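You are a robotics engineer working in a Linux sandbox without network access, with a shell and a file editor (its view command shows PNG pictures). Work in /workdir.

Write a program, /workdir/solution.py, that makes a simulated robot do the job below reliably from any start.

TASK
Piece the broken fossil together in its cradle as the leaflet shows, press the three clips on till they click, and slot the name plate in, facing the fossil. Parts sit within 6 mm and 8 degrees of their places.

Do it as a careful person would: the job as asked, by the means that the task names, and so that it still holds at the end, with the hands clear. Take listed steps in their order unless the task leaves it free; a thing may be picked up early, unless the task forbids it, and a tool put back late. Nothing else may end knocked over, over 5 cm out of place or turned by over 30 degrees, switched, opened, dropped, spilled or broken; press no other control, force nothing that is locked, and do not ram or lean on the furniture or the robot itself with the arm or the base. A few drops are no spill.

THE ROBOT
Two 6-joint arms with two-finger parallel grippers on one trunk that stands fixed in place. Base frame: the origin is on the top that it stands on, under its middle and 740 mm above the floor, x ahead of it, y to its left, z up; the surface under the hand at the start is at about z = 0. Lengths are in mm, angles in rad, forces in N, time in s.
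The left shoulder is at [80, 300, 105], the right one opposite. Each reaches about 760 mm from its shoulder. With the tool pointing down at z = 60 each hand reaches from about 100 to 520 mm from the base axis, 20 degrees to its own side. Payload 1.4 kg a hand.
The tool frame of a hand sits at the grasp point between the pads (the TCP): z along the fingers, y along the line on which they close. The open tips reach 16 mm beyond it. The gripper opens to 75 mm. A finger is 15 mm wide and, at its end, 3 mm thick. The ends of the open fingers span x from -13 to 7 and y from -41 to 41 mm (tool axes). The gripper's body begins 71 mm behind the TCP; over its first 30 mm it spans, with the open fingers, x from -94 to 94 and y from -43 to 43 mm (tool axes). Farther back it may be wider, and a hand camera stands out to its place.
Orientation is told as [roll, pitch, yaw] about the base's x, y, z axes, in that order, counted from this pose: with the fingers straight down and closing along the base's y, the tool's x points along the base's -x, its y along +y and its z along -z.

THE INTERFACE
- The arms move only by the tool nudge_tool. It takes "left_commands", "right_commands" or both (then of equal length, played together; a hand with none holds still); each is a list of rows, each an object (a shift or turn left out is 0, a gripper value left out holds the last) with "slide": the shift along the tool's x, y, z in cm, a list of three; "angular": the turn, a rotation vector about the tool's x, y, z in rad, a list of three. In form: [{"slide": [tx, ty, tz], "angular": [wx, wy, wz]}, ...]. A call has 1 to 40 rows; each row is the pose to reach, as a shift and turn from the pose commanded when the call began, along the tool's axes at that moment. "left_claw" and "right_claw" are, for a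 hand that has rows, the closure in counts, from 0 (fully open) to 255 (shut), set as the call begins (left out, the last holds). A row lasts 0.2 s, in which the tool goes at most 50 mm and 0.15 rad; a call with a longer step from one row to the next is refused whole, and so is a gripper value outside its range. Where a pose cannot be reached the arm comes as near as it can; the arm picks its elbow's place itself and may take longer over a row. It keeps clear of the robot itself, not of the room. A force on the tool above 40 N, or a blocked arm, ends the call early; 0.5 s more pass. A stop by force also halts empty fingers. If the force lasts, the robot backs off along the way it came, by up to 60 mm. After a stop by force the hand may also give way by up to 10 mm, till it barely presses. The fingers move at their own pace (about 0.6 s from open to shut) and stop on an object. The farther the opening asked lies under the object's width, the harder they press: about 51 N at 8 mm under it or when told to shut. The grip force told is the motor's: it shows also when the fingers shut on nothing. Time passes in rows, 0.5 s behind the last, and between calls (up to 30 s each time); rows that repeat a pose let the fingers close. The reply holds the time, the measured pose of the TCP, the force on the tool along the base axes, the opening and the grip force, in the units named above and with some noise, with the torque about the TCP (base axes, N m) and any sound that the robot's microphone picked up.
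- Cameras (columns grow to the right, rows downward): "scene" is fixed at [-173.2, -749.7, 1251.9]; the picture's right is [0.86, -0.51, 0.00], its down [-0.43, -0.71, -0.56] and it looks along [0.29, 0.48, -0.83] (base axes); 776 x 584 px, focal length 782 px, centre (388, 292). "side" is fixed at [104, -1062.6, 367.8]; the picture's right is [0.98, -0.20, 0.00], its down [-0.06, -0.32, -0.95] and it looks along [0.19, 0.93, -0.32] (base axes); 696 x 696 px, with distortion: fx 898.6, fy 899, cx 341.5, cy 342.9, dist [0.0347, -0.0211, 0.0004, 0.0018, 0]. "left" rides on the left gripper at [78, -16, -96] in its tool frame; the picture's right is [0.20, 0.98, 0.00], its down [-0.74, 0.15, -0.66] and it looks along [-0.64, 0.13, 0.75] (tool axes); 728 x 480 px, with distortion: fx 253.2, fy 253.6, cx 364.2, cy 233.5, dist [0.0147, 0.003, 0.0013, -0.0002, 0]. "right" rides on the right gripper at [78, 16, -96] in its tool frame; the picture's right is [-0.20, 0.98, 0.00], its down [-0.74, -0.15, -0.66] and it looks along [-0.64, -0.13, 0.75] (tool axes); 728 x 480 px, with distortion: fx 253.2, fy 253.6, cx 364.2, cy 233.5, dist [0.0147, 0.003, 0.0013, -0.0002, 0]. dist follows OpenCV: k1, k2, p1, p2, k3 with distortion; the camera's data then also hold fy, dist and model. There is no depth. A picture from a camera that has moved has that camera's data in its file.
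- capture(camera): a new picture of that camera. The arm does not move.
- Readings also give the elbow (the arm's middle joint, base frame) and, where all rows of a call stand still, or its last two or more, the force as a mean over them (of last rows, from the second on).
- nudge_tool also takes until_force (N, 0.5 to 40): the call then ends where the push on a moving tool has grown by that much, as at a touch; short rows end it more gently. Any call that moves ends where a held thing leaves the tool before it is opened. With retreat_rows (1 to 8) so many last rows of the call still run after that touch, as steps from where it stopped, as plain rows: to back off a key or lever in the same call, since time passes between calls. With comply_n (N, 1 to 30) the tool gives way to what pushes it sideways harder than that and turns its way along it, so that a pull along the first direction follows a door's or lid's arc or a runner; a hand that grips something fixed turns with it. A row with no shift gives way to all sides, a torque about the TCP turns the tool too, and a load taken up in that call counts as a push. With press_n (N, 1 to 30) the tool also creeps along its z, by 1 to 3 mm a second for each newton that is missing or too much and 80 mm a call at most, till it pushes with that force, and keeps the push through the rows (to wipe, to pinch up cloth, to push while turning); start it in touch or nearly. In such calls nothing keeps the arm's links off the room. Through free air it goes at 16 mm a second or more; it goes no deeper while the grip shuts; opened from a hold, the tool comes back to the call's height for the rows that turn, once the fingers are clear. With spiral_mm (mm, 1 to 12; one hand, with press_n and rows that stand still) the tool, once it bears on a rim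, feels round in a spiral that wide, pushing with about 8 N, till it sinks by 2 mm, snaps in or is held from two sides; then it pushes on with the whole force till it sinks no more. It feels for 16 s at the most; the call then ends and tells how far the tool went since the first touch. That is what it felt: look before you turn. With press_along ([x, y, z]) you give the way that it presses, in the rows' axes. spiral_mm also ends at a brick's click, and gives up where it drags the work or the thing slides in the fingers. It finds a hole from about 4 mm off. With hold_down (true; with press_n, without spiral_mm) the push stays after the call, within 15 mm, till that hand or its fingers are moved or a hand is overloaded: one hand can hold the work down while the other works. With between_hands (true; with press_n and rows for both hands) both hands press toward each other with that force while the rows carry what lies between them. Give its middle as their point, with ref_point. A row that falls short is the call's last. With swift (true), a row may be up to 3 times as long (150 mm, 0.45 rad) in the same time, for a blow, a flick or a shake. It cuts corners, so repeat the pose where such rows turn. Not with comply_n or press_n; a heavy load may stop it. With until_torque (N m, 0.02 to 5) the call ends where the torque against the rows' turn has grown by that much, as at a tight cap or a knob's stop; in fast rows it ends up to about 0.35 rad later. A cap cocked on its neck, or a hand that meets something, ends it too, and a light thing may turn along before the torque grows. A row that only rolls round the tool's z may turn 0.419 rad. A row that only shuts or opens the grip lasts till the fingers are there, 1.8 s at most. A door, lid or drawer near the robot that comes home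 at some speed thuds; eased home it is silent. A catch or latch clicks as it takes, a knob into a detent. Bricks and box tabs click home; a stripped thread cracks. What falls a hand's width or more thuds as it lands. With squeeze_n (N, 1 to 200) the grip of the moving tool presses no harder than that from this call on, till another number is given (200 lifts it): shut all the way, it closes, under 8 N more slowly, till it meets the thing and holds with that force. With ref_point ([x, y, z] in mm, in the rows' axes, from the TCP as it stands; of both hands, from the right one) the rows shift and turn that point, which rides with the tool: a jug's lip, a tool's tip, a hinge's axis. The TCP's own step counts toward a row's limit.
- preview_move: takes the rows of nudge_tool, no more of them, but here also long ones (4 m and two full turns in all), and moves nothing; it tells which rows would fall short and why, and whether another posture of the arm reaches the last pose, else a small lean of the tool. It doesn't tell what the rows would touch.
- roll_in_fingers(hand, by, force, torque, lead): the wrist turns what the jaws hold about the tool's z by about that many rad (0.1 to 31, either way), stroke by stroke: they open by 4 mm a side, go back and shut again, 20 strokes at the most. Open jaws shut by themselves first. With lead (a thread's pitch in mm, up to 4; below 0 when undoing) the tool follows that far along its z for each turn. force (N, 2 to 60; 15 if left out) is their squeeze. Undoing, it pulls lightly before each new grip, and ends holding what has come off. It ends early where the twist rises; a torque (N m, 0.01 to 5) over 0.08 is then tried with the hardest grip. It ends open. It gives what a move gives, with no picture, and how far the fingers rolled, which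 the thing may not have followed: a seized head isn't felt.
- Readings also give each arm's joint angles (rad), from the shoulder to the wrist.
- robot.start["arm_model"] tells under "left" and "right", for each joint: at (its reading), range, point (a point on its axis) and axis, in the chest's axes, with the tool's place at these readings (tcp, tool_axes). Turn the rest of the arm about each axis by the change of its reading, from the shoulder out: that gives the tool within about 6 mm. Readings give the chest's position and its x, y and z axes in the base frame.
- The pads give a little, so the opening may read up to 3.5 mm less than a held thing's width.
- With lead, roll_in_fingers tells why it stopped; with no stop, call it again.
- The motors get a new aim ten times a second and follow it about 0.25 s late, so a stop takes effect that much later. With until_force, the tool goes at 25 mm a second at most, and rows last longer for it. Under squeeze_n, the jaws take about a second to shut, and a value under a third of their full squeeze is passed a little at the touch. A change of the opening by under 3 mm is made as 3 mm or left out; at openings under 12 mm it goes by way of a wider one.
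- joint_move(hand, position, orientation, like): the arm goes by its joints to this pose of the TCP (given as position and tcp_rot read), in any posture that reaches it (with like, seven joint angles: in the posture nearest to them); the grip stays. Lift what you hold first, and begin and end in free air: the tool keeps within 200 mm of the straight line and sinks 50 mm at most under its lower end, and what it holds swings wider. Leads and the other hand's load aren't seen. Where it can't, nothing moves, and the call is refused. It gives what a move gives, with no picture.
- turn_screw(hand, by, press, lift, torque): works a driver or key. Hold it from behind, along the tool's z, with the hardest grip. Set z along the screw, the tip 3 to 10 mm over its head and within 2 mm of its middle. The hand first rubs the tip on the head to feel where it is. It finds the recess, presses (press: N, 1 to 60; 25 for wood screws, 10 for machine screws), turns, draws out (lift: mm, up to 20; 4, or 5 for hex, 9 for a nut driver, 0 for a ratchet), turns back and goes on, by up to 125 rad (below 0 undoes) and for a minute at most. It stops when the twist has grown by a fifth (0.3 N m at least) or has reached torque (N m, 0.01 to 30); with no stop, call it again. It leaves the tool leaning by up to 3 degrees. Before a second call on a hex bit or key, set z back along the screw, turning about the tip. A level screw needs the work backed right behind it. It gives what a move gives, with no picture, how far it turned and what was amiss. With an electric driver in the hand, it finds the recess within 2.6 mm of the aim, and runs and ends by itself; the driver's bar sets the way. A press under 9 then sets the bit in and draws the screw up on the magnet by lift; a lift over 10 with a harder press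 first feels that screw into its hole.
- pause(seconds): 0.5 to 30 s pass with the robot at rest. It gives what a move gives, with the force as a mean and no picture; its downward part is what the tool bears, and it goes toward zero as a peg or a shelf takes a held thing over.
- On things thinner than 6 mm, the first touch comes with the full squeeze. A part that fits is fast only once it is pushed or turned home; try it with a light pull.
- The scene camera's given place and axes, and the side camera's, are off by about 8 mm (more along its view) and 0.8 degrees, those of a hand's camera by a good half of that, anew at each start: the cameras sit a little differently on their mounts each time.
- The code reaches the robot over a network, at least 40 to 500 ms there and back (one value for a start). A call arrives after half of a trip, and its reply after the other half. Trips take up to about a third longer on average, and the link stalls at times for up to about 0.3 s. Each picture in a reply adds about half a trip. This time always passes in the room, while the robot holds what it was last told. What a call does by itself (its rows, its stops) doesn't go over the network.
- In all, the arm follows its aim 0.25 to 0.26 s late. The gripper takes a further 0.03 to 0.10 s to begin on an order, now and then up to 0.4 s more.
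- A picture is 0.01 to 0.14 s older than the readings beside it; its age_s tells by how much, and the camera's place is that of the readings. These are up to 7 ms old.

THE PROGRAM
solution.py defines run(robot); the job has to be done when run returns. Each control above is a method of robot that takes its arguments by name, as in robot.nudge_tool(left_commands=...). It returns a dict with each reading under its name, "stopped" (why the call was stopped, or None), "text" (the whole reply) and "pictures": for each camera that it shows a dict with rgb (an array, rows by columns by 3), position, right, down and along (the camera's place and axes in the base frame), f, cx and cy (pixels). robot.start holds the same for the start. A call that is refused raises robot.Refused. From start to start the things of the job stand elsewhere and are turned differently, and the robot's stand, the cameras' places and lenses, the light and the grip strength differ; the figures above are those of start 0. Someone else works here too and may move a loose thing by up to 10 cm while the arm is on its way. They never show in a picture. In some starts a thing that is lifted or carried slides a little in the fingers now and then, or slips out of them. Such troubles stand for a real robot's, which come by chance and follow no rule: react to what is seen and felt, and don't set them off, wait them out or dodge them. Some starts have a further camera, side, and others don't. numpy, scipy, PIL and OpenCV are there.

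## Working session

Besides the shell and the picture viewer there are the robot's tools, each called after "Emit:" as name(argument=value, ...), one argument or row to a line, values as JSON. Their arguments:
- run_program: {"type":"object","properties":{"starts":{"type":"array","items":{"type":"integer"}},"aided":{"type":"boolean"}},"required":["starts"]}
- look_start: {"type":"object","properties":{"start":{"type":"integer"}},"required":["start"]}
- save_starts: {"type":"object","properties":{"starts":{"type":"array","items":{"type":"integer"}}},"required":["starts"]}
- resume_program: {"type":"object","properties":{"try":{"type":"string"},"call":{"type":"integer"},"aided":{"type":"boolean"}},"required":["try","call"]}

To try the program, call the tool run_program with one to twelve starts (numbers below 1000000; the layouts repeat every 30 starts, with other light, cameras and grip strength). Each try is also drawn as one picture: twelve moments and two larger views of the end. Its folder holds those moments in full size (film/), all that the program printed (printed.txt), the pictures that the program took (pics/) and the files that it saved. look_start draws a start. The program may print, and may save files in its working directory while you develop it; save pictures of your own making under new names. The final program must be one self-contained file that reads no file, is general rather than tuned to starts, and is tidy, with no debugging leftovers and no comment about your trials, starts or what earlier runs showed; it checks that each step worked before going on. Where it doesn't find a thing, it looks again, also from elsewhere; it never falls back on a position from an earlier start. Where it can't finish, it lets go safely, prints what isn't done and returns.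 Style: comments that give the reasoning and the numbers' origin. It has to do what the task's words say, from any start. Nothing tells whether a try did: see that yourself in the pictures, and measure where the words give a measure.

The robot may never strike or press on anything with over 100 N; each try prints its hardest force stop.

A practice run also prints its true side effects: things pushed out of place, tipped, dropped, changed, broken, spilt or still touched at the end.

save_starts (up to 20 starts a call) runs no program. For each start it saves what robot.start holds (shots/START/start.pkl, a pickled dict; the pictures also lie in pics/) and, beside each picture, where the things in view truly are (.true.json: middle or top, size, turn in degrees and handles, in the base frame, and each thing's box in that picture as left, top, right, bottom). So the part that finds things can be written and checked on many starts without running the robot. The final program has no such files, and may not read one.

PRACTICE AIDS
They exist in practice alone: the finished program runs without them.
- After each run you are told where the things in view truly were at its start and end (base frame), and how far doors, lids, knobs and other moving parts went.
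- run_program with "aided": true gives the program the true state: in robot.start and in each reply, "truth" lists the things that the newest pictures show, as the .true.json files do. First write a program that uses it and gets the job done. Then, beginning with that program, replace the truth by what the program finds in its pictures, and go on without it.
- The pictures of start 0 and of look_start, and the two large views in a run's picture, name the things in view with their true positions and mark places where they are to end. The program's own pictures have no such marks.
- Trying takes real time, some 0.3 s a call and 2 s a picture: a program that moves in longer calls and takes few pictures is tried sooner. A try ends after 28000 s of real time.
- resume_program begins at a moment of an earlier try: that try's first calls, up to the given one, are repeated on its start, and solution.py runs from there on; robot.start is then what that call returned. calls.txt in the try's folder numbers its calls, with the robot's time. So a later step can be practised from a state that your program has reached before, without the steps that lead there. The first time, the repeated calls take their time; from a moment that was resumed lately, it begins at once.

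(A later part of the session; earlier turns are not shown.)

Emit:
run_program(
  starts=[126,127,128,129,130,131,132,133,134,135,136,137],
)

```text
start 126: the program ran to its end; ended at 828 s after 437 calls; force stops 0; side effects: none; picture: runs/036_start126/film.png
truly, at the start (base frame, mm): fossil cradle middle [315.0, -97.0, 18.0], turned 177.0 degrees; fossil piece middle [221.0, 205.0, 20.0], turned -48.0 degrees; fossil piece middle [197.0, -457.0, 11.0], turned -99.0 degrees; fossil piece middle [364.0, 296.0, 20.0], turned -134.0 degrees; fossil piece middle [236.0, 265.0, 20.0], turned 8.0 degrees; fossil piece middle [433.0, -274.0, 20.0], turned -7.0 degrees; fossil piece middle [258.0, 350.0, 20.0], turned -158.0 degrees; fossil piece middle [397.0, 197.0, 21.0], turned 54.0 degrees; fossil piece middle [308.0, -286.0, 20.0], turned -145.0 degrees; fossil piece middle [307.0, 226.0, 20.0], turned -24.0 degrees; name plate middle [430.0, -376.0, 32.0], turned -89.0 degrees; bridge clip middle [341.0, -404.0, 15.0], turned -73.0 degrees; bridge clip middle [269.0, -447.0, 21.0], turned 12.0 degrees; bridge clip middle [202.0, -243.0, 21.0], turned -149.0 degrees; shard board middle [310.0, 279.0, 6.0], turned -96.0 degrees; clip board middle [334.0, -327.0, 9.0], turned -89.0 degrees
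truly, at the end (base frame, mm): fossil cradle middle [315.0, -97.0, 18.0], turned 177.0 degrees; fossil piece middle [432.0, -94.0, 37.0], turned 177.0 degrees; fossil piece middle [405.0, -92.0, 37.0], turned 177.0 degrees; fossil piece middle [375.0, -93.0, 37.0], turned 177.0 degrees; fossil piece middle [341.0, -90.0, 37.0], turned 177.0 degrees; fossil piece middle [315.0, -89.0, 37.0], turned 177.0 degrees; fossil piece middle [282.0, -88.0, 37.0], turned 177.0 degrees; fossil piece middle [250.0, -86.0, 37.0], turned 177.0 degrees; fossil piece middle [222.0, -85.0, 37.0], turned 177.0 degrees; fossil piece middle [191.0, -83.0, 37.0], turned 177.0 degrees; name plate middle [312.0, -152.0, 49.0], turned 178.0 degrees; bridge clip middle [222.0, -84.0, 42.0], turned -3.0 degrees; bridge clip middle [408.0, -94.0, 42.0], turned 177.0 degrees; bridge clip middle [315.0, -89.0, 42.0], turned -3.0 degrees; shard board middle [310.0, 279.0, 6.0], turned -96.0 degrees; clip board middle [334.0, -327.0, 9.0], turned -89.0 degrees
Trying again: no room for the fingers at the clip 1.
The fossil is mounted.

start 127: the program ran to its end; ended at 919 s after 470 calls; force stops 0; side effects: none; picture: runs/036_start127/film.png
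truly, at the start (base frame, mm): fossil cradle middle [385.0, -128.0, 18.0], turned -96.0 degrees; fossil piece middle [275.0, 252.0, 20.0], turned -94.0 degrees; fossil piece middle [234.0, -357.0, 20.0], turned 60.0 degrees; fossil piece middle [437.0, 246.0, 20.0], turned 0.0 degrees; fossil piece middle [258.0, 117.0, 20.0], turned 20.0 degrees; fossil piece middle [412.0, -371.0, 20.0], turned -69.0 degrees; fossil piece middle [222.0, 270.0, 20.0], turned -178.0 degrees; fossil piece middle [411.0, 133.0, 20.0], turned 73.0 degrees; fossil piece middle [330.0, -375.0, 20.0], turned -63.0 degrees; fossil piece middle [343.0, 220.0, 20.0], turned -20.0 degrees; name plate middle [432.0, -476.0, 32.0], turned -87.0 degrees; bridge clip middle [230.0, -515.0, 21.0], turned -55.0 degrees; bridge clip middle [354.0, -434.0, 15.0], turned 86.0 degrees; bridge clip middle [391.0, -520.0, 21.0], turned -159.0 degrees; shard board middle [321.0, 188.0, 6.0], turned -98.0 degrees; clip board middle [335.0, -432.0, 9.0], turned -87.0 degrees
truly, at the end (base frame, mm): fossil cradle middle [385.0, -128.0, 18.0], turned -96.0 degrees; fossil piece middle [391.0, -7.0, 37.0], turned -96.0 degrees; fossil piece middle [387.0, -36.0, 37.0], turned -96.0 degrees; fossil piece middle [385.0, -66.0, 37.0], turned -96.0 degrees; fossil piece middle [380.0, -101.0, 37.0], turned -96.0 degrees; fossil piece middle [376.0, -126.0, 37.0], turned -96.0 degrees; fossil piece middle [373.0, -161.0, 37.0], turned -96.0 degrees; fossil piece middle [369.0, -192.0, 37.0], turned -96.0 degrees; fossil piece middle [368.0, -220.0, 37.0], turned -96.0 degrees; fossil piece middle [364.0, -250.0, 37.0], turned -96.0 degrees; name plate middle [440.0, -134.0, 49.0], turned -96.0 degrees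; bridge clip middle [377.0, -127.0, 42.0], turned 84.0 degrees; bridge clip middle [387.0, -35.0, 42.0], turned 84.0 degrees; bridge clip middle [367.0, -219.0, 42.0], turned -96.0 degrees; clip board middle [335.0, -432.0, 9.0], turned -87.0 degrees; shard board middle [321.0, 188.0, 6.0], turned -98.0 degrees
Trying again: the clip 2 is not where it was.
The fossil is mounted.

start 128: the program ran to its end; ended at 1624 s after 779 calls; force stops 0; side effects: none; picture: runs/036_start128/film.png
truly, at the start (base frame, mm): fossil cradle middle [238.0, -143.0, 18.0], turned 167.0 degrees; fossil piece middle [135.0, 130.0, 16.0], turned -114.0 degrees; fossil piece middle [202.0, -382.0, 20.0], turned -105.0 degrees; fossil piece middle [329.0, 197.0, 20.0], turned -114.0 degrees; fossil piece middle [198.0, 112.0, 20.0], turned -98.0 degrees; fossil piece middle [354.0, -346.0, 20.0], turned 35.0 degrees; fossil piece middle [135.0, 242.0, 11.0], turned 12.0 degrees; fossil piece middle [324.0, 89.0, 20.0], turned 64.0 degrees; fossil piece middle [283.0, -374.0, 20.0], turned -61.0 degrees; fossil piece middle [211.0, 222.0, 20.0], turned 161.0 degrees; name plate middle [387.0, -473.0, 32.0], turned -85.0 degrees; bridge clip middle [210.0, -447.0, 15.0], turned -94.0 degrees; bridge clip middle [285.0, -553.0, 21.0], turned -13.0 degrees; bridge clip middle [311.0, -444.0, 15.0], turned -119.0 degrees; clip board middle [288.0, -430.0, 9.0], turned -85.0 degrees; shard board middle [280.0, 165.0, 6.0], turned -90.0 degrees
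truly, at the end (base frame, mm): fossil cradle middle [238.0, -143.0, 18.0], turned 167.0 degrees; fossil piece middle [355.0, -161.0, 37.0], turned 167.0 degrees; fossil piece middle [327.0, -154.0, 37.0], turned 167.0 degrees; fossil piece middle [298.0, -149.0, 37.0], turned 167.0 degrees; fossil piece middle [265.0, -141.0, 37.0], turned 167.0 degrees; fossil piece middle [240.0, -135.0, 37.0], turned 167.0 degrees; fossil piece middle [207.0, -127.0, 37.0], turned 167.0 degrees; fossil piece middle [176.0, -120.0, 37.0], turned 167.0 degrees; fossil piece middle [149.0, -114.0, 37.0], turned 167.0 degrees; fossil piece middle [119.0, -107.0, 37.0], turned 167.0 degrees; name plate middle [226.0, -196.0, 49.0], turned 167.0 degrees; bridge clip middle [331.0, -156.0, 42.0], turned -13.0 degrees; bridge clip middle [149.0, -114.0, 42.0], turned 167.0 degrees; bridge clip middle [240.0, -135.0, 42.0], turned -13.0 degrees; clip board middle [288.0, -430.0, 9.0], turned -85.0 degrees; shard board middle [280.0, 165.0, 6.0], turned -90.0 degrees
Trying again: the piece 1 from the wide end has climbed the rim.
Trying again: the piece 2 from the wide end is not where it was.
Trying again: the piece 9 from the wide end is not where it was.
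Trying again: the arm fell short.
Trying again: the fingers do not close on the piece 9 from the wide end.
Trying again: the fingers do not close on the piece 9 from the wide end.
Trying again: the fingers do not close on the piece 9 from the wide end.
Trying again: no room for the fingers at the piece 9 from the wide end.
Trying again: the piece 9 from the wide end does not go in.
Trying again: the piece 9 from the wide end does not go in.
Trying again: the piece 9 from the wide end does not go in.
Trying again: out of reach.
The fossil is mounted.

start 129: the program ran to its end; ended at 742 s after 405 calls; force stops 0; side effects: none; picture: runs/036_start129/film.png
truly, at the start (base frame, mm): fossil cradle middle [338.0, -135.0, 18.0], turned -90.0 degrees; fossil piece middle [342.0, 136.0, 20.0], turned -116.0 degrees; fossil piece middle [486.0, -481.0, 11.0], turned 159.0 degrees; fossil piece middle [429.0, 262.0, 20.0], turned 88.0 degrees; fossil piece middle [247.0, 172.0, 20.0], turned 82.0 degrees; fossil piece middle [423.0, -353.0, 20.0], turned -94.0 degrees; fossil piece middle [275.0, 233.0, 20.0], turned -101.0 degrees; fossil piece middle [424.0, 130.0, 20.0], turned -82.0 degrees; fossil piece middle [311.0, -389.0, 20.0], turned -136.0 degrees; fossil piece middle [340.0, 229.0, 20.0], turned -102.0 degrees; name plate middle [425.0, -485.0, 32.0], turned -90.0 degrees; bridge clip middle [94.0, -539.0, 6.0], turned -92.0 degrees; bridge clip middle [305.0, -555.0, 21.0], turned 22.0 degrees; bridge clip middle [305.0, -486.0, 15.0], turned -77.0 degrees; clip board middle [330.0, -435.0, 9.0], turned -90.0 degrees; shard board middle [341.0, 178.0, 6.0], turned -88.0 degrees
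truly, at the end (base frame, mm): fossil cradle middle [338.0, -135.0, 18.0], turned -90.0 degrees; fossil piece middle [330.0, -15.0, 37.0], turned -90.0 degrees; fossil piece middle [330.0, -45.0, 37.0], turned -90.0 degrees; fossil piece middle [331.0, -75.0, 37.0], turned -90.0 degrees; fossil piece middle [330.0, -109.0, 37.0], turned -90.0 degrees; fossil piece middle [330.0, -135.0, 37.0], turned -90.0 degrees; fossil piece middle [330.0, -168.0, 37.0], turned -90.0 degrees; fossil piece middle [330.0, -200.0, 37.0], turned -90.0 degrees; fossil piece middle [331.0, -228.0, 37.0], turned -90.0 degrees; fossil piece middle [330.0, -259.0, 37.0], turned -90.0 degrees; name plate middle [393.0, -134.0, 49.0], turned -90.0 degrees; bridge clip middle [330.0, -42.0, 42.0], turned -90.0 degrees; bridge clip middle [330.0, -228.0, 42.0], turned 90.0 degrees; bridge clip middle [330.0, -135.0, 42.0], turned 90.0 degrees; clip board middle [330.0, -435.0, 9.0], turned -90.0 degrees; shard board middle [341.0, 178.0, 6.0], turned -88.0 degrees
The fossil is mounted.

start 130: the program ran to its end; ended at 978 s after 487 calls; force stops 0; side effects: none; picture: runs/036_start130/film.png
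truly, at the start (base frame, mm): fossil cradle middle [286.0, -215.0, 18.0], turned -4.0 degrees; fossil piece middle [403.0, 204.0, 20.0], turned 5.0 degrees; fossil piece middle [223.0, -447.0, 20.0], turned -95.0 degrees; fossil piece middle [341.0, 236.0, 20.0], turned 12.0 degrees; fossil piece middle [235.0, 77.0, 20.0], turned 15.0 degrees; fossil piece middle [404.0, -371.0, 20.0], turned -69.0 degrees; fossil piece middle [226.0, 199.0, 20.0], turned -154.0 degrees; fossil piece middle [324.0, 75.0, 21.0], turned -2.0 degrees; fossil piece middle [305.0, -368.0, 20.0], turned 118.0 degrees; fossil piece middle [340.0, 169.0, 20.0], turned 140.0 degrees; name plate middle [423.0, -477.0, 32.0], turned -87.0 degrees; bridge clip middle [232.0, -527.0, 21.0], turned 7.0 degrees; bridge clip middle [291.0, -479.0, 25.0], turned -177.0 degrees; bridge clip middle [351.0, -519.0, 15.0], turned 93.0 degrees; clip board middle [326.0, -432.0, 9.0], turned -87.0 degrees; shard board middle [336.0, 158.0, 6.0], turned -86.0 degrees
truly, at the end (base frame, mm): fossil cradle middle [286.0, -215.0, 18.0], turned -4.0 degrees; fossil piece middle [164.0, -214.0, 37.0], turned -5.0 degrees; fossil piece middle [192.0, -216.0, 37.0], turned -4.0 degrees; fossil piece middle [223.0, -219.0, 37.0], turned -4.0 degrees; fossil piece middle [258.0, -220.0, 37.0], turned -4.0 degrees; fossil piece middle [284.0, -222.0, 37.0], turned -5.0 degrees; fossil piece middle [317.0, -225.0, 37.0], turned -4.0 degrees; fossil piece middle [349.0, -227.0, 37.0], turned -4.0 degrees; fossil piece middle [376.0, -229.0, 37.0], turned -4.0 degrees; fossil piece middle [408.0, -231.0, 37.0], turned -4.0 degrees; name plate middle [289.0, -160.0, 49.0], turned -4.0 degrees; bridge clip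 middle [378.0, -229.0, 42.0], turned -4.0 degrees; bridge clip middle [192.0, -217.0, 42.0], turned -4.0 degrees; bridge clip middle [285.0, -223.0, 42.0], turned 176.0 degrees; clip board middle [325.0, -432.0, 9.0], turned -87.0 degrees; shard board middle [336.0, 158.0, 6.0], turned -86.0 degrees
Trying again: the piece 7 from the wide end is not under the fingers.
Trying again: the piece 7 from the wide end is not where it was.
Trying again: the arm fell short.
The fossil is mounted.

start 131: the program ran to its end; ended at 879 s after 451 calls; force stops 0; side effects: none; picture: runs/036_start131/film.png
truly, at the start (base frame, mm): fossil cradle middle [288.0, -50.0, 18.0], turned 30.0 degrees; fossil piece middle [398.0, 151.0, 11.0], turned -173.0 degrees; fossil piece middle [263.0, -248.0, 20.0], turned 27.0 degrees; fossil piece middle [326.0, 243.0, 20.0], turned -110.0 degrees; fossil piece middle [262.0, 172.0, 20.0], turned -63.0 degrees; fossil piece middle [416.0, -270.0, 20.0], turned -71.0 degrees; fossil piece middle [245.0, 240.0, 20.0], turned -49.0 degrees; fossil piece middle [402.0, 226.0, 20.0], turned -79.0 degrees; fossil piece middle [334.0, -248.0, 20.0], turned -148.0 degrees; fossil piece middle [256.0, 341.0, 20.0], turned -133.0 degrees; name plate middle [431.0, -377.0, 32.0], turned -89.0 degrees; bridge clip middle [215.0, -402.0, 21.0], turned 54.0 degrees; bridge clip middle [188.0, -245.0, 12.0], turned 155.0 degrees; bridge clip middle [363.0, -356.0, 15.0], turned 98.0 degrees; clip board middle [335.0, -328.0, 9.0], turned -89.0 degrees; shard board middle [316.0, 270.0, 6.0], turned -85.0 degrees
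truly, at the end (base frame, mm): fossil cradle middle [288.0, -50.0, 18.0], turned 30.0 degrees; fossil piece middle [187.0, -117.0, 37.0], turned 30.0 degrees; fossil piece middle [212.0, -104.0, 37.0], turned 29.0 degrees; fossil piece middle [238.0, -88.0, 37.0], turned 32.0 degrees; fossil piece middle [267.0, -71.0, 37.0], turned 31.0 degrees; fossil piece middle [291.0, -57.0, 37.0], turned 29.0 degrees; fossil piece middle [321.0, -41.0, 37.0], turned 30.0 degrees; fossil piece middle [348.0, -24.0, 37.0], turned 30.0 degrees; fossil piece middle [372.0, -10.0, 37.0], turned 30.0 degrees; fossil piece middle [399.0, 6.0, 37.0], turned 30.0 degrees; name plate middle [260.0, -3.0, 49.0], turned 30.0 degrees; bridge clip middle [372.0, -10.0, 42.0], turned 30.0 degrees; bridge clip middle [212.0, -104.0, 42.0], turned -150.0 degrees; bridge clip middle [292.0, -57.0, 42.0], turned 30.0 degrees; shard board middle [316.0, 270.0, 6.0], turned -85.0 degrees; clip board middle [335.0, -326.0, 9.0], turned -90.0 degrees
Trying again: the arm fell short.
The fossil is mounted.

start 132: the program ran to its end; ended at 859 s after 433 calls; force stops 0; side effects: none; picture: runs/036_start132/film.png
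truly, at the start (base frame, mm): fossil cradle middle [269.0, 43.0, 18.0], turned 11.0 degrees; fossil piece middle [321.0, 227.0, 20.0], turned -80.0 degrees; fossil piece middle [236.0, -262.0, 20.0], turned -35.0 degrees; fossil piece middle [404.0, 328.0, 20.0], turned -57.0 degrees; fossil piece middle [217.0, 223.0, 20.0], turned 10.0 degrees; fossil piece middle [401.0, -285.0, 20.0], turned -70.0 degrees; fossil piece middle [218.0, 357.0, 20.0], turned -25.0 degrees; fossil piece middle [383.0, 257.0, 20.0], turned 84.0 degrees; fossil piece middle [301.0, -287.0, 20.0], turned 67.0 degrees; fossil piece middle [323.0, 330.0, 20.0], turned -106.0 degrees; name plate middle [417.0, -391.0, 32.0], turned -88.0 degrees; bridge clip middle [189.0, -383.0, 21.0], turned -88.0 degrees; bridge clip middle [316.0, -456.0, 21.0], turned -15.0 degrees; bridge clip middle [490.0, -383.0, 6.0], turned 10.0 degrees; shard board middle [321.0, 279.0, 6.0], turned -92.0 degrees; clip board middle [321.0, -344.0, 9.0], turned -88.0 degrees
truly, at the end (base frame, mm): fossil cradle middle [269.0, 43.0, 18.0], turned 11.0 degrees; fossil piece middle [152.0, 12.0, 37.0], turned 11.0 degrees; fossil piece middle [180.0, 17.0, 37.0], turned 10.0 degrees; fossil piece middle [210.0, 23.0, 37.0], turned 11.0 degrees; fossil piece middle [243.0, 30.0, 37.0], turned 11.0 degrees; fossil piece middle [269.0, 35.0, 37.0], turned 11.0 degrees; fossil piece middle [302.0, 41.0, 37.0], turned 11.0 degrees; fossil piece middle [335.0, 48.0, 37.0], turned 10.0 degrees; fossil piece middle [362.0, 53.0, 37.0], turned 11.0 degrees; fossil piece middle [393.0, 58.0, 37.0], turned 11.0 degrees; name plate middle [259.0, 96.0, 49.0], turned 11.0 degrees; bridge clip middle [271.0, 35.0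, 42.0], turned -169.0 degrees; bridge clip middle [362.0, 53.0, 42.0], turned -169.0 degrees; bridge clip middle [180.0, 17.0, 42.0], turned -169.0 degrees; clip board middle [321.0, -344.0, 9.0], turned -88.0 degrees; shard board middle [321.0, 279.0, 6.0], turned -92.0 degrees
Trying again: the piece 1 from the wide end is not where it was.
Trying again: the fingers do not close on the clip 2.
Trying again: the clip 2 is not where it was.
The fossil is mounted.

start 133: the program ran to its end; ended at 858 s after 447 calls; force stops 0; side effects: none; picture: runs/036_start133/film.png
truly, at the start (base frame, mm): fossil cradle middle [271.0, -159.0, 18.0], turned -1.0 degrees; fossil piece middle [323.0, 39.0, 20.0], turned -85.0 degrees; fossil piece middle [269.0, -403.0, 20.0], turned -17.0 degrees; fossil piece middle [415.0, 132.0, 20.0], turned -62.0 degrees; fossil piece middle [241.0, 49.0, 20.0], turned -105.0 degrees; fossil piece middle [427.0, -423.0, 20.0], turned -74.0 degrees; fossil piece middle [253.0, 150.0, 20.0], turned -135.0 degrees; fossil piece middle [391.0, 5.0, 21.0], turned -27.0 degrees; fossil piece middle [345.0, -420.0, 20.0], turned -68.0 degrees; fossil piece middle [345.0, 114.0, 20.0], turned 16.0 degrees; name plate middle [437.0, -530.0, 32.0], turned -92.0 degrees; bridge clip middle [259.0, -499.0, 15.0], turned 174.0 degrees; bridge clip middle [468.0, -602.0, 6.0], turned -72.0 degrees; bridge clip middle [308.0, -594.0, 16.0], turned 90.0 degrees; clip board middle [344.0, -477.0, 9.0], turned -92.0 degrees; shard board middle [329.0, 91.0, 6.0], turned -97.0 degrees
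truly, at the end (base frame, mm): fossil cradle middle [271.0, -159.0, 18.0], turned -1.0 degrees; fossil piece middle [152.0, -165.0, 37.0], turned -1.0 degrees; fossil piece middle [179.0, -165.0, 37.0], turned -1.0 degrees; fossil piece middle [209.0, -166.0, 37.0], turned -2.0 degrees; fossil piece middle [245.0, -166.0, 37.0], turned -1.0 degrees; fossil piece middle [272.0, -168.0, 37.0], turned -1.0 degrees; fossil piece middle [305.0, -168.0, 37.0], turned -1.0 degrees; fossil piece middle [337.0, -169.0, 37.0], turned -1.0 degrees; fossil piece middle [364.0, -169.0, 37.0], turned -1.0 degrees; fossil piece middle [395.0, -170.0, 37.0], turned -1.0 degrees; name plate middle [272.0, -104.0, 49.0], turned -1.0 degrees; bridge clip middle [271.0, -167.0, 42.0], turned -1.0 degrees; bridge clip middle [178.0, -165.0, 42.0], turned 179.0 degrees; bridge clip middle [364.0, -169.0, 42.0], turned -2.0 degrees; clip board middle [343.0, -477.0, 9.0], turned -92.0 degrees; shard board middle [329.0, 91.0, 6.0], turned -97.0 degrees
The fossil is mounted.

start 134: the program ran to its end; ended at 860 s after 429 calls; force stops 0; side effects: none; picture: runs/036_start134/film.png
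truly, at the start (base frame, mm): fossil cradle middle [323.0, -181.0, 18.0], turned -117.0 degrees; fossil piece middle [307.0, 66.0, 20.0], turned 70.0 degrees; fossil piece middle [336.0, -493.0, 20.0], turned 180.0 degrees; fossil piece middle [406.0, 189.0, 20.0], turned -10.0 degrees; fossil piece middle [238.0, 37.0, 20.0], turned 16.0 degrees; fossil piece middle [436.0, -449.0, 20.0], turned -144.0 degrees; fossil piece middle [224.0, 182.0, 20.0], turned -93.0 degrees; fossil piece middle [391.0, 78.0, 20.0], turned -120.0 degrees; fossil piece middle [342.0, -440.0, 20.0], turned -71.0 degrees; fossil piece middle [315.0, 189.0, 20.0], turned -49.0 degrees; name plate middle [428.0, -555.0, 32.0], turned -95.0 degrees; bridge clip middle [219.0, -548.0, 21.0], turned -149.0 degrees; bridge clip middle [278.0, -554.0, 16.0], turned 7.0 degrees; bridge clip middle [361.0, -578.0, 15.0], turned -93.0 degrees; clip board middle [338.0, -497.0, 9.0], turned -95.0 degrees; shard board middle [326.0, 119.0, 6.0], turned -90.0 degrees
truly, at the end (base frame, mm): fossil cradle middle [323.0, -181.0, 18.0], turned -117.0 degrees; fossil piece middle [371.0, -71.0, 37.0], turned -117.0 degrees; fossil piece middle [358.0, -95.0, 37.0], turned -117.0 degrees; fossil piece middle [345.0, -122.0, 37.0], turned -117.0 degrees; fossil piece middle [328.0, -154.0, 37.0], turned -117.0 degrees; fossil piece middle [316.0, -178.0, 37.0], turned -117.0 degrees; fossil piece middle [300.0, -207.0, 37.0], turned -117.0 degrees; fossil piece middle [285.0, -235.0, 37.0], turned -117.0 degrees; fossil piece middle [274.0, -260.0, 37.0], turned -117.0 degrees; fossil piece middle [259.0, -287.0, 37.0], turned -117.0 degrees; name plate middle [372.0, -205.0, 49.0], turned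 -117.0 degrees; bridge clip middle [359.0, -94.0, 42.0], turned -117.0 degrees; bridge clip middle [316.0, -177.0, 42.0], turned 63.0 degrees; bridge clip middle [273.0, -260.0, 42.0], turned -117.0 degrees; clip board middle [338.0, -497.0, 9.0], turned -95.0 degrees; shard board middle [326.0, 119.0, 6.0], turned -90.0 degrees
The fossil is mounted.

start 135: the program ran to its end; ended at 1284 s after 667 calls; force stops 0; side effects: none; picture: runs/036_start135/film.png
truly, at the start (base frame, mm): fossil cradle middle [274.0, -162.0, 18.0], turned -10.0 degrees; fossil piece middle [246.0, 178.0, 20.0], turned 173.0 degrees; fossil piece middle [239.0, -355.0, 20.0], turned 86.0 degrees; fossil piece middle [390.0, 226.0, 20.0], turned -153.0 degrees; fossil piece middle [239.0, 102.0, 20.0], turned -22.0 degrees; fossil piece middle [416.0, -319.0, 20.0], turned -150.0 degrees; fossil piece middle [218.0, 238.0, 20.0], turned -121.0 degrees; fossil piece middle [310.0, 258.0, 20.0], turned 88.0 degrees; fossil piece middle [334.0, -335.0, 20.0], turned -66.0 degrees; fossil piece middle [321.0, 161.0, 20.0], turned 16.0 degrees; name plate middle [430.0, -442.0, 32.0], turned -90.0 degrees; bridge clip middle [200.0, -417.0, 21.0], turned -116.0 degrees; bridge clip middle [297.0, -452.0, 15.0], turned 161.0 degrees; bridge clip middle [345.0, -488.0, 21.0], turned 157.0 degrees; clip board middle [335.0, -392.0, 9.0], turned -90.0 degrees; shard board middle [306.0, 200.0, 6.0], turned -83.0 degrees
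truly, at the end (base frame, mm): fossil cradle middle [275.0, -162.0, 18.0], turned -10.0 degrees; fossil piece middle [156.0, -148.0, 37.0], turned -10.0 degrees; fossil piece middle [184.0, -155.0, 37.0], turned -10.0 degrees; fossil piece middle [213.0, -159.0, 37.0], turned -10.0 degrees; fossil piece middle [247.0, -164.0, 37.0], turned -10.0 degrees; fossil piece middle [273.0, -170.0, 37.0], turned -10.0 degrees; fossil piece middle [306.0, -175.0, 37.0], turned -10.0 degrees; fossil piece middle [337.0, -181.0, 37.0], turned -10.0 degrees; fossil piece middle [365.0, -185.0, 37.0], turned -10.0 degrees; fossil piece middle [395.0, -191.0, 37.0], turned -10.0 degrees; name plate middle [284.0, -108.0, 49.0], turned -10.0 degrees; bridge clip middle [182.0, -154.0, 42.0], turned -10.0 degrees; bridge clip middle [273.0, -170.0, 42.0], turned 170.0 degrees; bridge clip middle [365.0, -186.0, 42.0], turned 170.0 degrees; clip board middle [339.0, -388.0, 9.0], turned -94.0 degrees; shard board middle [306.0, 200.0, 6.0], turned -83.0 degrees
Trying again: out of reach.
Trying again: the arm fell short.
Trying again: the clip 2 does not show between the fingers.
Trying again: the clip 2 does not show between the fingers.
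Trying again: the clip 2 does not show between the fingers.
Trying again: the clip 2 does not go in.
Trying again: the clip 2 does not go in.
Trying again: no room for the fingers at the clip 3.
The fossil is mounted.

start 136: the program ran to its end; ended at 742 s after 401 calls; force stops 0; side effects: none; picture: runs/036_start136/film.png
truly, at the start (base frame, mm): fossil cradle middle [301.0, 19.0, 18.0], turned 13.0 degrees; fossil piece middle [328.0, 207.0, 20.0], turned -79.0 degrees; fossil piece middle [263.0, -264.0, 20.0], turned 125.0 degrees; fossil piece middle [281.0, 269.0, 20.0], turned 114.0 degrees; fossil piece middle [263.0, 196.0, 20.0], turned 172.0 degrees; fossil piece middle [410.0, -301.0, 20.0], turned -77.0 degrees; fossil piece middle [234.0, 336.0, 20.0], turned -98.0 degrees; fossil piece middle [415.0, 180.0, 20.0], turned 87.0 degrees; fossil piece middle [326.0, -312.0, 20.0], turned -54.0 degrees; fossil piece middle [343.0, 280.0, 20.0], turned 41.0 degrees; name plate middle [415.0, -408.0, 32.0], turned -95.0 degrees; bridge clip middle [192.0, -400.0, 21.0], turned -158.0 degrees; bridge clip middle [284.0, -393.0, 25.0], turned 175.0 degrees; bridge clip middle [365.0, -400.0, 15.0], turned 20.0 degrees; shard board middle [328.0, 260.0, 6.0], turned -91.0 degrees; clip board middle [325.0, -350.0, 9.0], turned -95.0 degrees
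truly, at the end (base frame, mm): fossil cradle middle [301.0, 19.0, 18.0], turned 13.0 degrees; fossil piece middle [187.0, -17.0, 37.0], turned 13.0 degrees; fossil piece middle [214.0, -10.0, 37.0], turned 13.0 degrees; fossil piece middle [244.0, -4.0, 37.0], turned 13.0 degrees; fossil piece middle [277.0, 5.0, 37.0], turned 13.0 degrees; fossil piece middle [302.0, 11.0, 37.0], turned 14.0 degrees; fossil piece middle [335.0, 18.0, 37.0], turned 14.0 degrees; fossil piece middle [366.0, 26.0, 37.0], turned 14.0 degrees; fossil piece middle [393.0, 32.0, 37.0], turned 14.0 degrees; fossil piece middle [423.0, 40.0, 37.0], turned 13.0 degrees; name plate middle [288.0, 72.0, 49.0], turned 13.0 degrees; bridge clip middle [303.0, 11.0, 42.0], turned 13.0 degrees; bridge clip middle [393.0, 33.0, 42.0], turned 13.0 degrees; bridge clip middle [213.0, -11.0, 42.0], turned -167.0 degrees; clip board middle [324.0, -350.0, 9.0], turned -95.0 degrees; shard board middle [328.0, 260.0, 6.0], turned -91.0 degrees
Trying again: the clip 1 is not where it was.
The fossil is mounted.

start 137: the program ran to its end; ended at 907 s after 430 calls; force stops 0; side effects: none; picture: runs/036_start137/film.png
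truly, at the start (base frame, mm): fossil cradle middle [258.0, -39.0, 18.0], turned -43.0 degrees; fossil piece middle [321.0, 222.0, 20.0], turned -83.0 degrees; fossil piece middle [265.0, -246.0, 20.0], turned 10.0 degrees; fossil piece middle [394.0, 318.0, 20.0], turned -69.0 degrees; fossil piece middle [236.0, 243.0, 20.0], turned -133.0 degrees; fossil piece middle [408.0, -278.0, 20.0], turned -76.0 degrees; fossil piece middle [226.0, 354.0, 20.0], turned 180.0 degrees; fossil piece middle [402.0, 198.0, 20.0], turned -116.0 degrees; fossil piece middle [326.0, -272.0, 20.0], turned -70.0 degrees; fossil piece middle [314.0, 303.0, 20.0], turned 71.0 degrees; name plate middle [414.0, -386.0, 32.0], turned -94.0 degrees; bridge clip middle [189.0, -338.0, 21.0], turned 119.0 degrees; bridge clip middle [283.0, -372.0, 25.0], turned 176.0 degrees; bridge clip middle [342.0, -438.0, 21.0], turned -110.0 degrees; shard board middle [324.0, 275.0, 6.0], turned -95.0 degrees; clip board middle [323.0, -329.0, 9.0], turned -94.0 degrees
truly, at the end (base frame, mm): fossil cradle middle [258.0, -39.0, 18.0], turned -43.0 degrees; fossil piece middle [165.0, 36.0, 37.0], turned -42.0 degrees; fossil piece middle [186.0, 17.0, 37.0], turned -43.0 degrees; fossil piece middle [208.0, -3.0, 37.0], turned -43.0 degrees; fossil piece middle [233.0, -27.0, 37.0], turned -43.0 degrees; fossil piece middle [252.0, -44.0, 37.0], turned -43.0 degrees; fossil piece middle [277.0, -67.0, 37.0], turned -43.0 degrees; fossil piece middle [300.0, -89.0, 37.0], turned -42.0 degrees; fossil piece middle [322.0, -107.0, 37.0], turned -43.0 degrees; fossil piece middle [343.0, -129.0, 37.0], turned -43.0 degrees; name plate middle [295.0, 2.0, 49.0], turned -43.0 degrees; bridge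 clip middle [253.0, -45.0, 42.0], turned -43.0 degrees; bridge clip middle [321.0, -108.0, 42.0], turned -43.0 degrees; bridge clip middle [185.0, 18.0, 42.0], turned -43.0 degrees; clip board middle [323.0, -329.0, 9.0], turned -94.0 degrees; shard board middle [324.0, 275.0, 6.0], turned -95.0 degrees
The fossil is mounted.
```

```bash
cd /workdir && md5sum solution.py runs/036_start126/solution.py; ls runs/036_start128; cat > t107.py <<'E'
import numpy as np
# end truth as told by run_program: cradle (x, y, yaw); nine pieces; plate; three clips
D={
126:[(315,-97,177),[(432,-94,177),(405,-92,177),(375,-93,177),(341,-90,177),(315,-89,177),(282,-88,177),(250,-86,177),(222,-85,177),(191,-83,177)],(312,-152,178),[(222,-84,-3),(408,-94,177),(315,-89,-3)]],
127:[(385,-128,-96),[(391,-7,-96),(387,-36,-96),(385,-66,-96),(380,-101,-96),(376,-126,-96),(373,-161,-96),(369,-192,-96),(368,-220,-96),(364,-250,-96)],(440,-134,-96),[(377,-127,84),(387,-35,84),(367,-219,-96)]],
128:[(238,-143,167),[(355,-161,167),(327,-154,167),(298,-149,167),(265,-141,167),(240,-135,167),(207,-127,167),(176,-120,167),(149,-114,167),(119,-107,167)],(226,-196,167),[(331,-156,-13),(149,-114,167),(240,-135,-13)]],
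129:[(338,-135,-90),[(330,-15,-90),(330,-45,-90),(331,-75,-90),(330,-109,-90),(330,-135,-90),(330,-168,-90),(330,-200,-90),(331,-228,-90),(330,-259,-90)],(393,-134,-90),[(330,-42,-90),(330,-228,90),(330,-135,90)]],
130:[(286,-215,-4),[(164,-214,-5),(192,-216,-4),(223,-219,-4),(258,-220,-4),(284,-222,-5),(317,-225,-4),(349,-227,-4),(376,-229,-4),(408,-231,-4)],(289,-160,-4),[(378,-229,-4),(192,-217,-4),(285,-223,176)]],
131:[(288,-50,30),[(187,-117,30),(212,-104,29),(238,-88,32),(267,-71,31),(291,-57,29),(321,-41,30),(348,-24,30),(372,-10,30),(399,6,30)],(260,-3,30),[(372,-10,30),(212,-104,-150),(292,-57,30)]],
132:[(269,43,11),[(152,12,11),(180,17,10),(210,23,11),(243,30,11),(269,35,11),(302,41,11),(335,48,10),(362,53,11),(393,58,11)],(259,96,11),[(271,35,-169),(362,53,-169),(180,17,-169)]],
133:[(271,-159,-1),[(152,-165,-1),(179,-165,-1),(209,-166,-2),(245,-166,-1),(272,-168,-1),(305,-168,-1),(337,-169,-1),(364,-169,-1),(395,-170,-1)],(272,-104,-1),[(271,-167,-1),(178,-165,179),(364,-169,-2)]],
134:[(323,-181,-117),[(371,-71,-117),(358,-95,-117),(345,-122,-117),(328,-154,-117),(316,-178,-117),(300,-207,-117),(285,-235,-117),(274,-260,-117),(259,-287,-117)],(372,-205,-117),[(359,-94,-117),(316,-177,63),(273,-260,-117)]],
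135:[(275,-162,-10),[(156,-148,-10),(184,-155,-10),(213,-159,-10),(247,-164,-10),(273,-170,-10),(306,-175,-10),(337,-181,-10),(365,-185,-10),(395,-191,-10)],(284,-108,-10),[(182,-154,-10),(273,-170,170),(365,-186,170)]],
136:[(301,19,13),[(187,-17,13),(214,-10,13),(244,-4,13),(277,5,13),(302,11,14),(335,18,14),(366,26,14),(393,32,14),(423,40,13)],(288,72,13),[(303,11,13),(393,33,13),(213,-11,-167)]],
137:[(258,-39,-43),[(165,36,-42),(186,17,-43),(208,-3,-43),(233,-27,-43),(252,-44,-43),(277,-67,-43),(300,-89,-42),(322,-107,-43),(343,-129,-43)],(295,2,-43),[(253,-45,-43),(321,-108,-43),(185,18,-43)]]}
N=np.array([-121,-93.9,-63.7,-29.3,-2.9,31.2,63.4,91.2,122.7])
for s,(c,P,pl,C) in D.items():
    a=np.radians(c[2]);R=np.array([[np.cos(a),-np.sin(a)],[np.sin(a),np.cos(a)]])
    loc=lambda p:(np.array(p,float).reshape(-1,3)[:,:2]-c[:2])@R
    dp=np.linalg.norm(loc(P)-np.c_[N,np.full(9,-8)],axis=1)
    lc=loc(C);lc=lc[np.argsort(lc[:,0])];dc=np.linalg.norm(lc-[[-93,-8],[0,-8],[93,-8]],axis=1)
    dl=np.linalg.norm(loc(pl)-[0,55])
    ang=max([abs((p[2]-c[2]+180)%360-180) for p in P+[pl]]+[abs((p[2]-c[2]+90)%180-90) for p in C])
    print(s,'pieces max %.1f mm  clips max %.1f  plate %.1f  worst turn %d deg'%(dp.max(),dc.max(),dl,ang))
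E
python t107.py
```

```text
89e7137932b94252b3c5024f3c440c97  solution.py
89e7137932b94252b3c5024f3c440c97  runs/036_start126/solution.py
calls.txt
film
film.png
pics
printed.txt
solution.py
126 pieces max 4.6 mm  clips max 0.6  plate 0.1  worst turn 1 deg
127 pieces max 3.0 mm  clips max 0.7  plate 0.4  worst turn 0 deg
128 pieces max 4.9 mm  clips max 0.6  plate 0.7  worst turn 0 deg
129 pieces max 3.9 mm  clips max 0.0  plate 1.0  worst turn 0 deg
130 pieces max 2.0 mm  clips max 0.8  plate 0.8  worst turn 1 deg
131 pieces max 2.0 mm  clips max 0.8  plate 0.8  worst turn 2 deg
132 pieces max 2.4 mm  clips max 0.9  plate 1.1  worst turn 1 deg
133 pieces max 4.2 mm  clips max 0.4  plate 0.0  worst turn 1 deg
134 pieces max 3.4 mm  clips max 1.0  plate 1.0  worst turn 0 deg
135 pieces max 3.2 mm  clips max 0.6  plate 0.6  worst turn 0 deg
136 pieces max 3.4 mm  clips max 1.5  plate 0.9  worst turn 1 deg
137 pieces max 3.1 mm  clips max 0.7  plate 0.9  worst turn 1 deg
```

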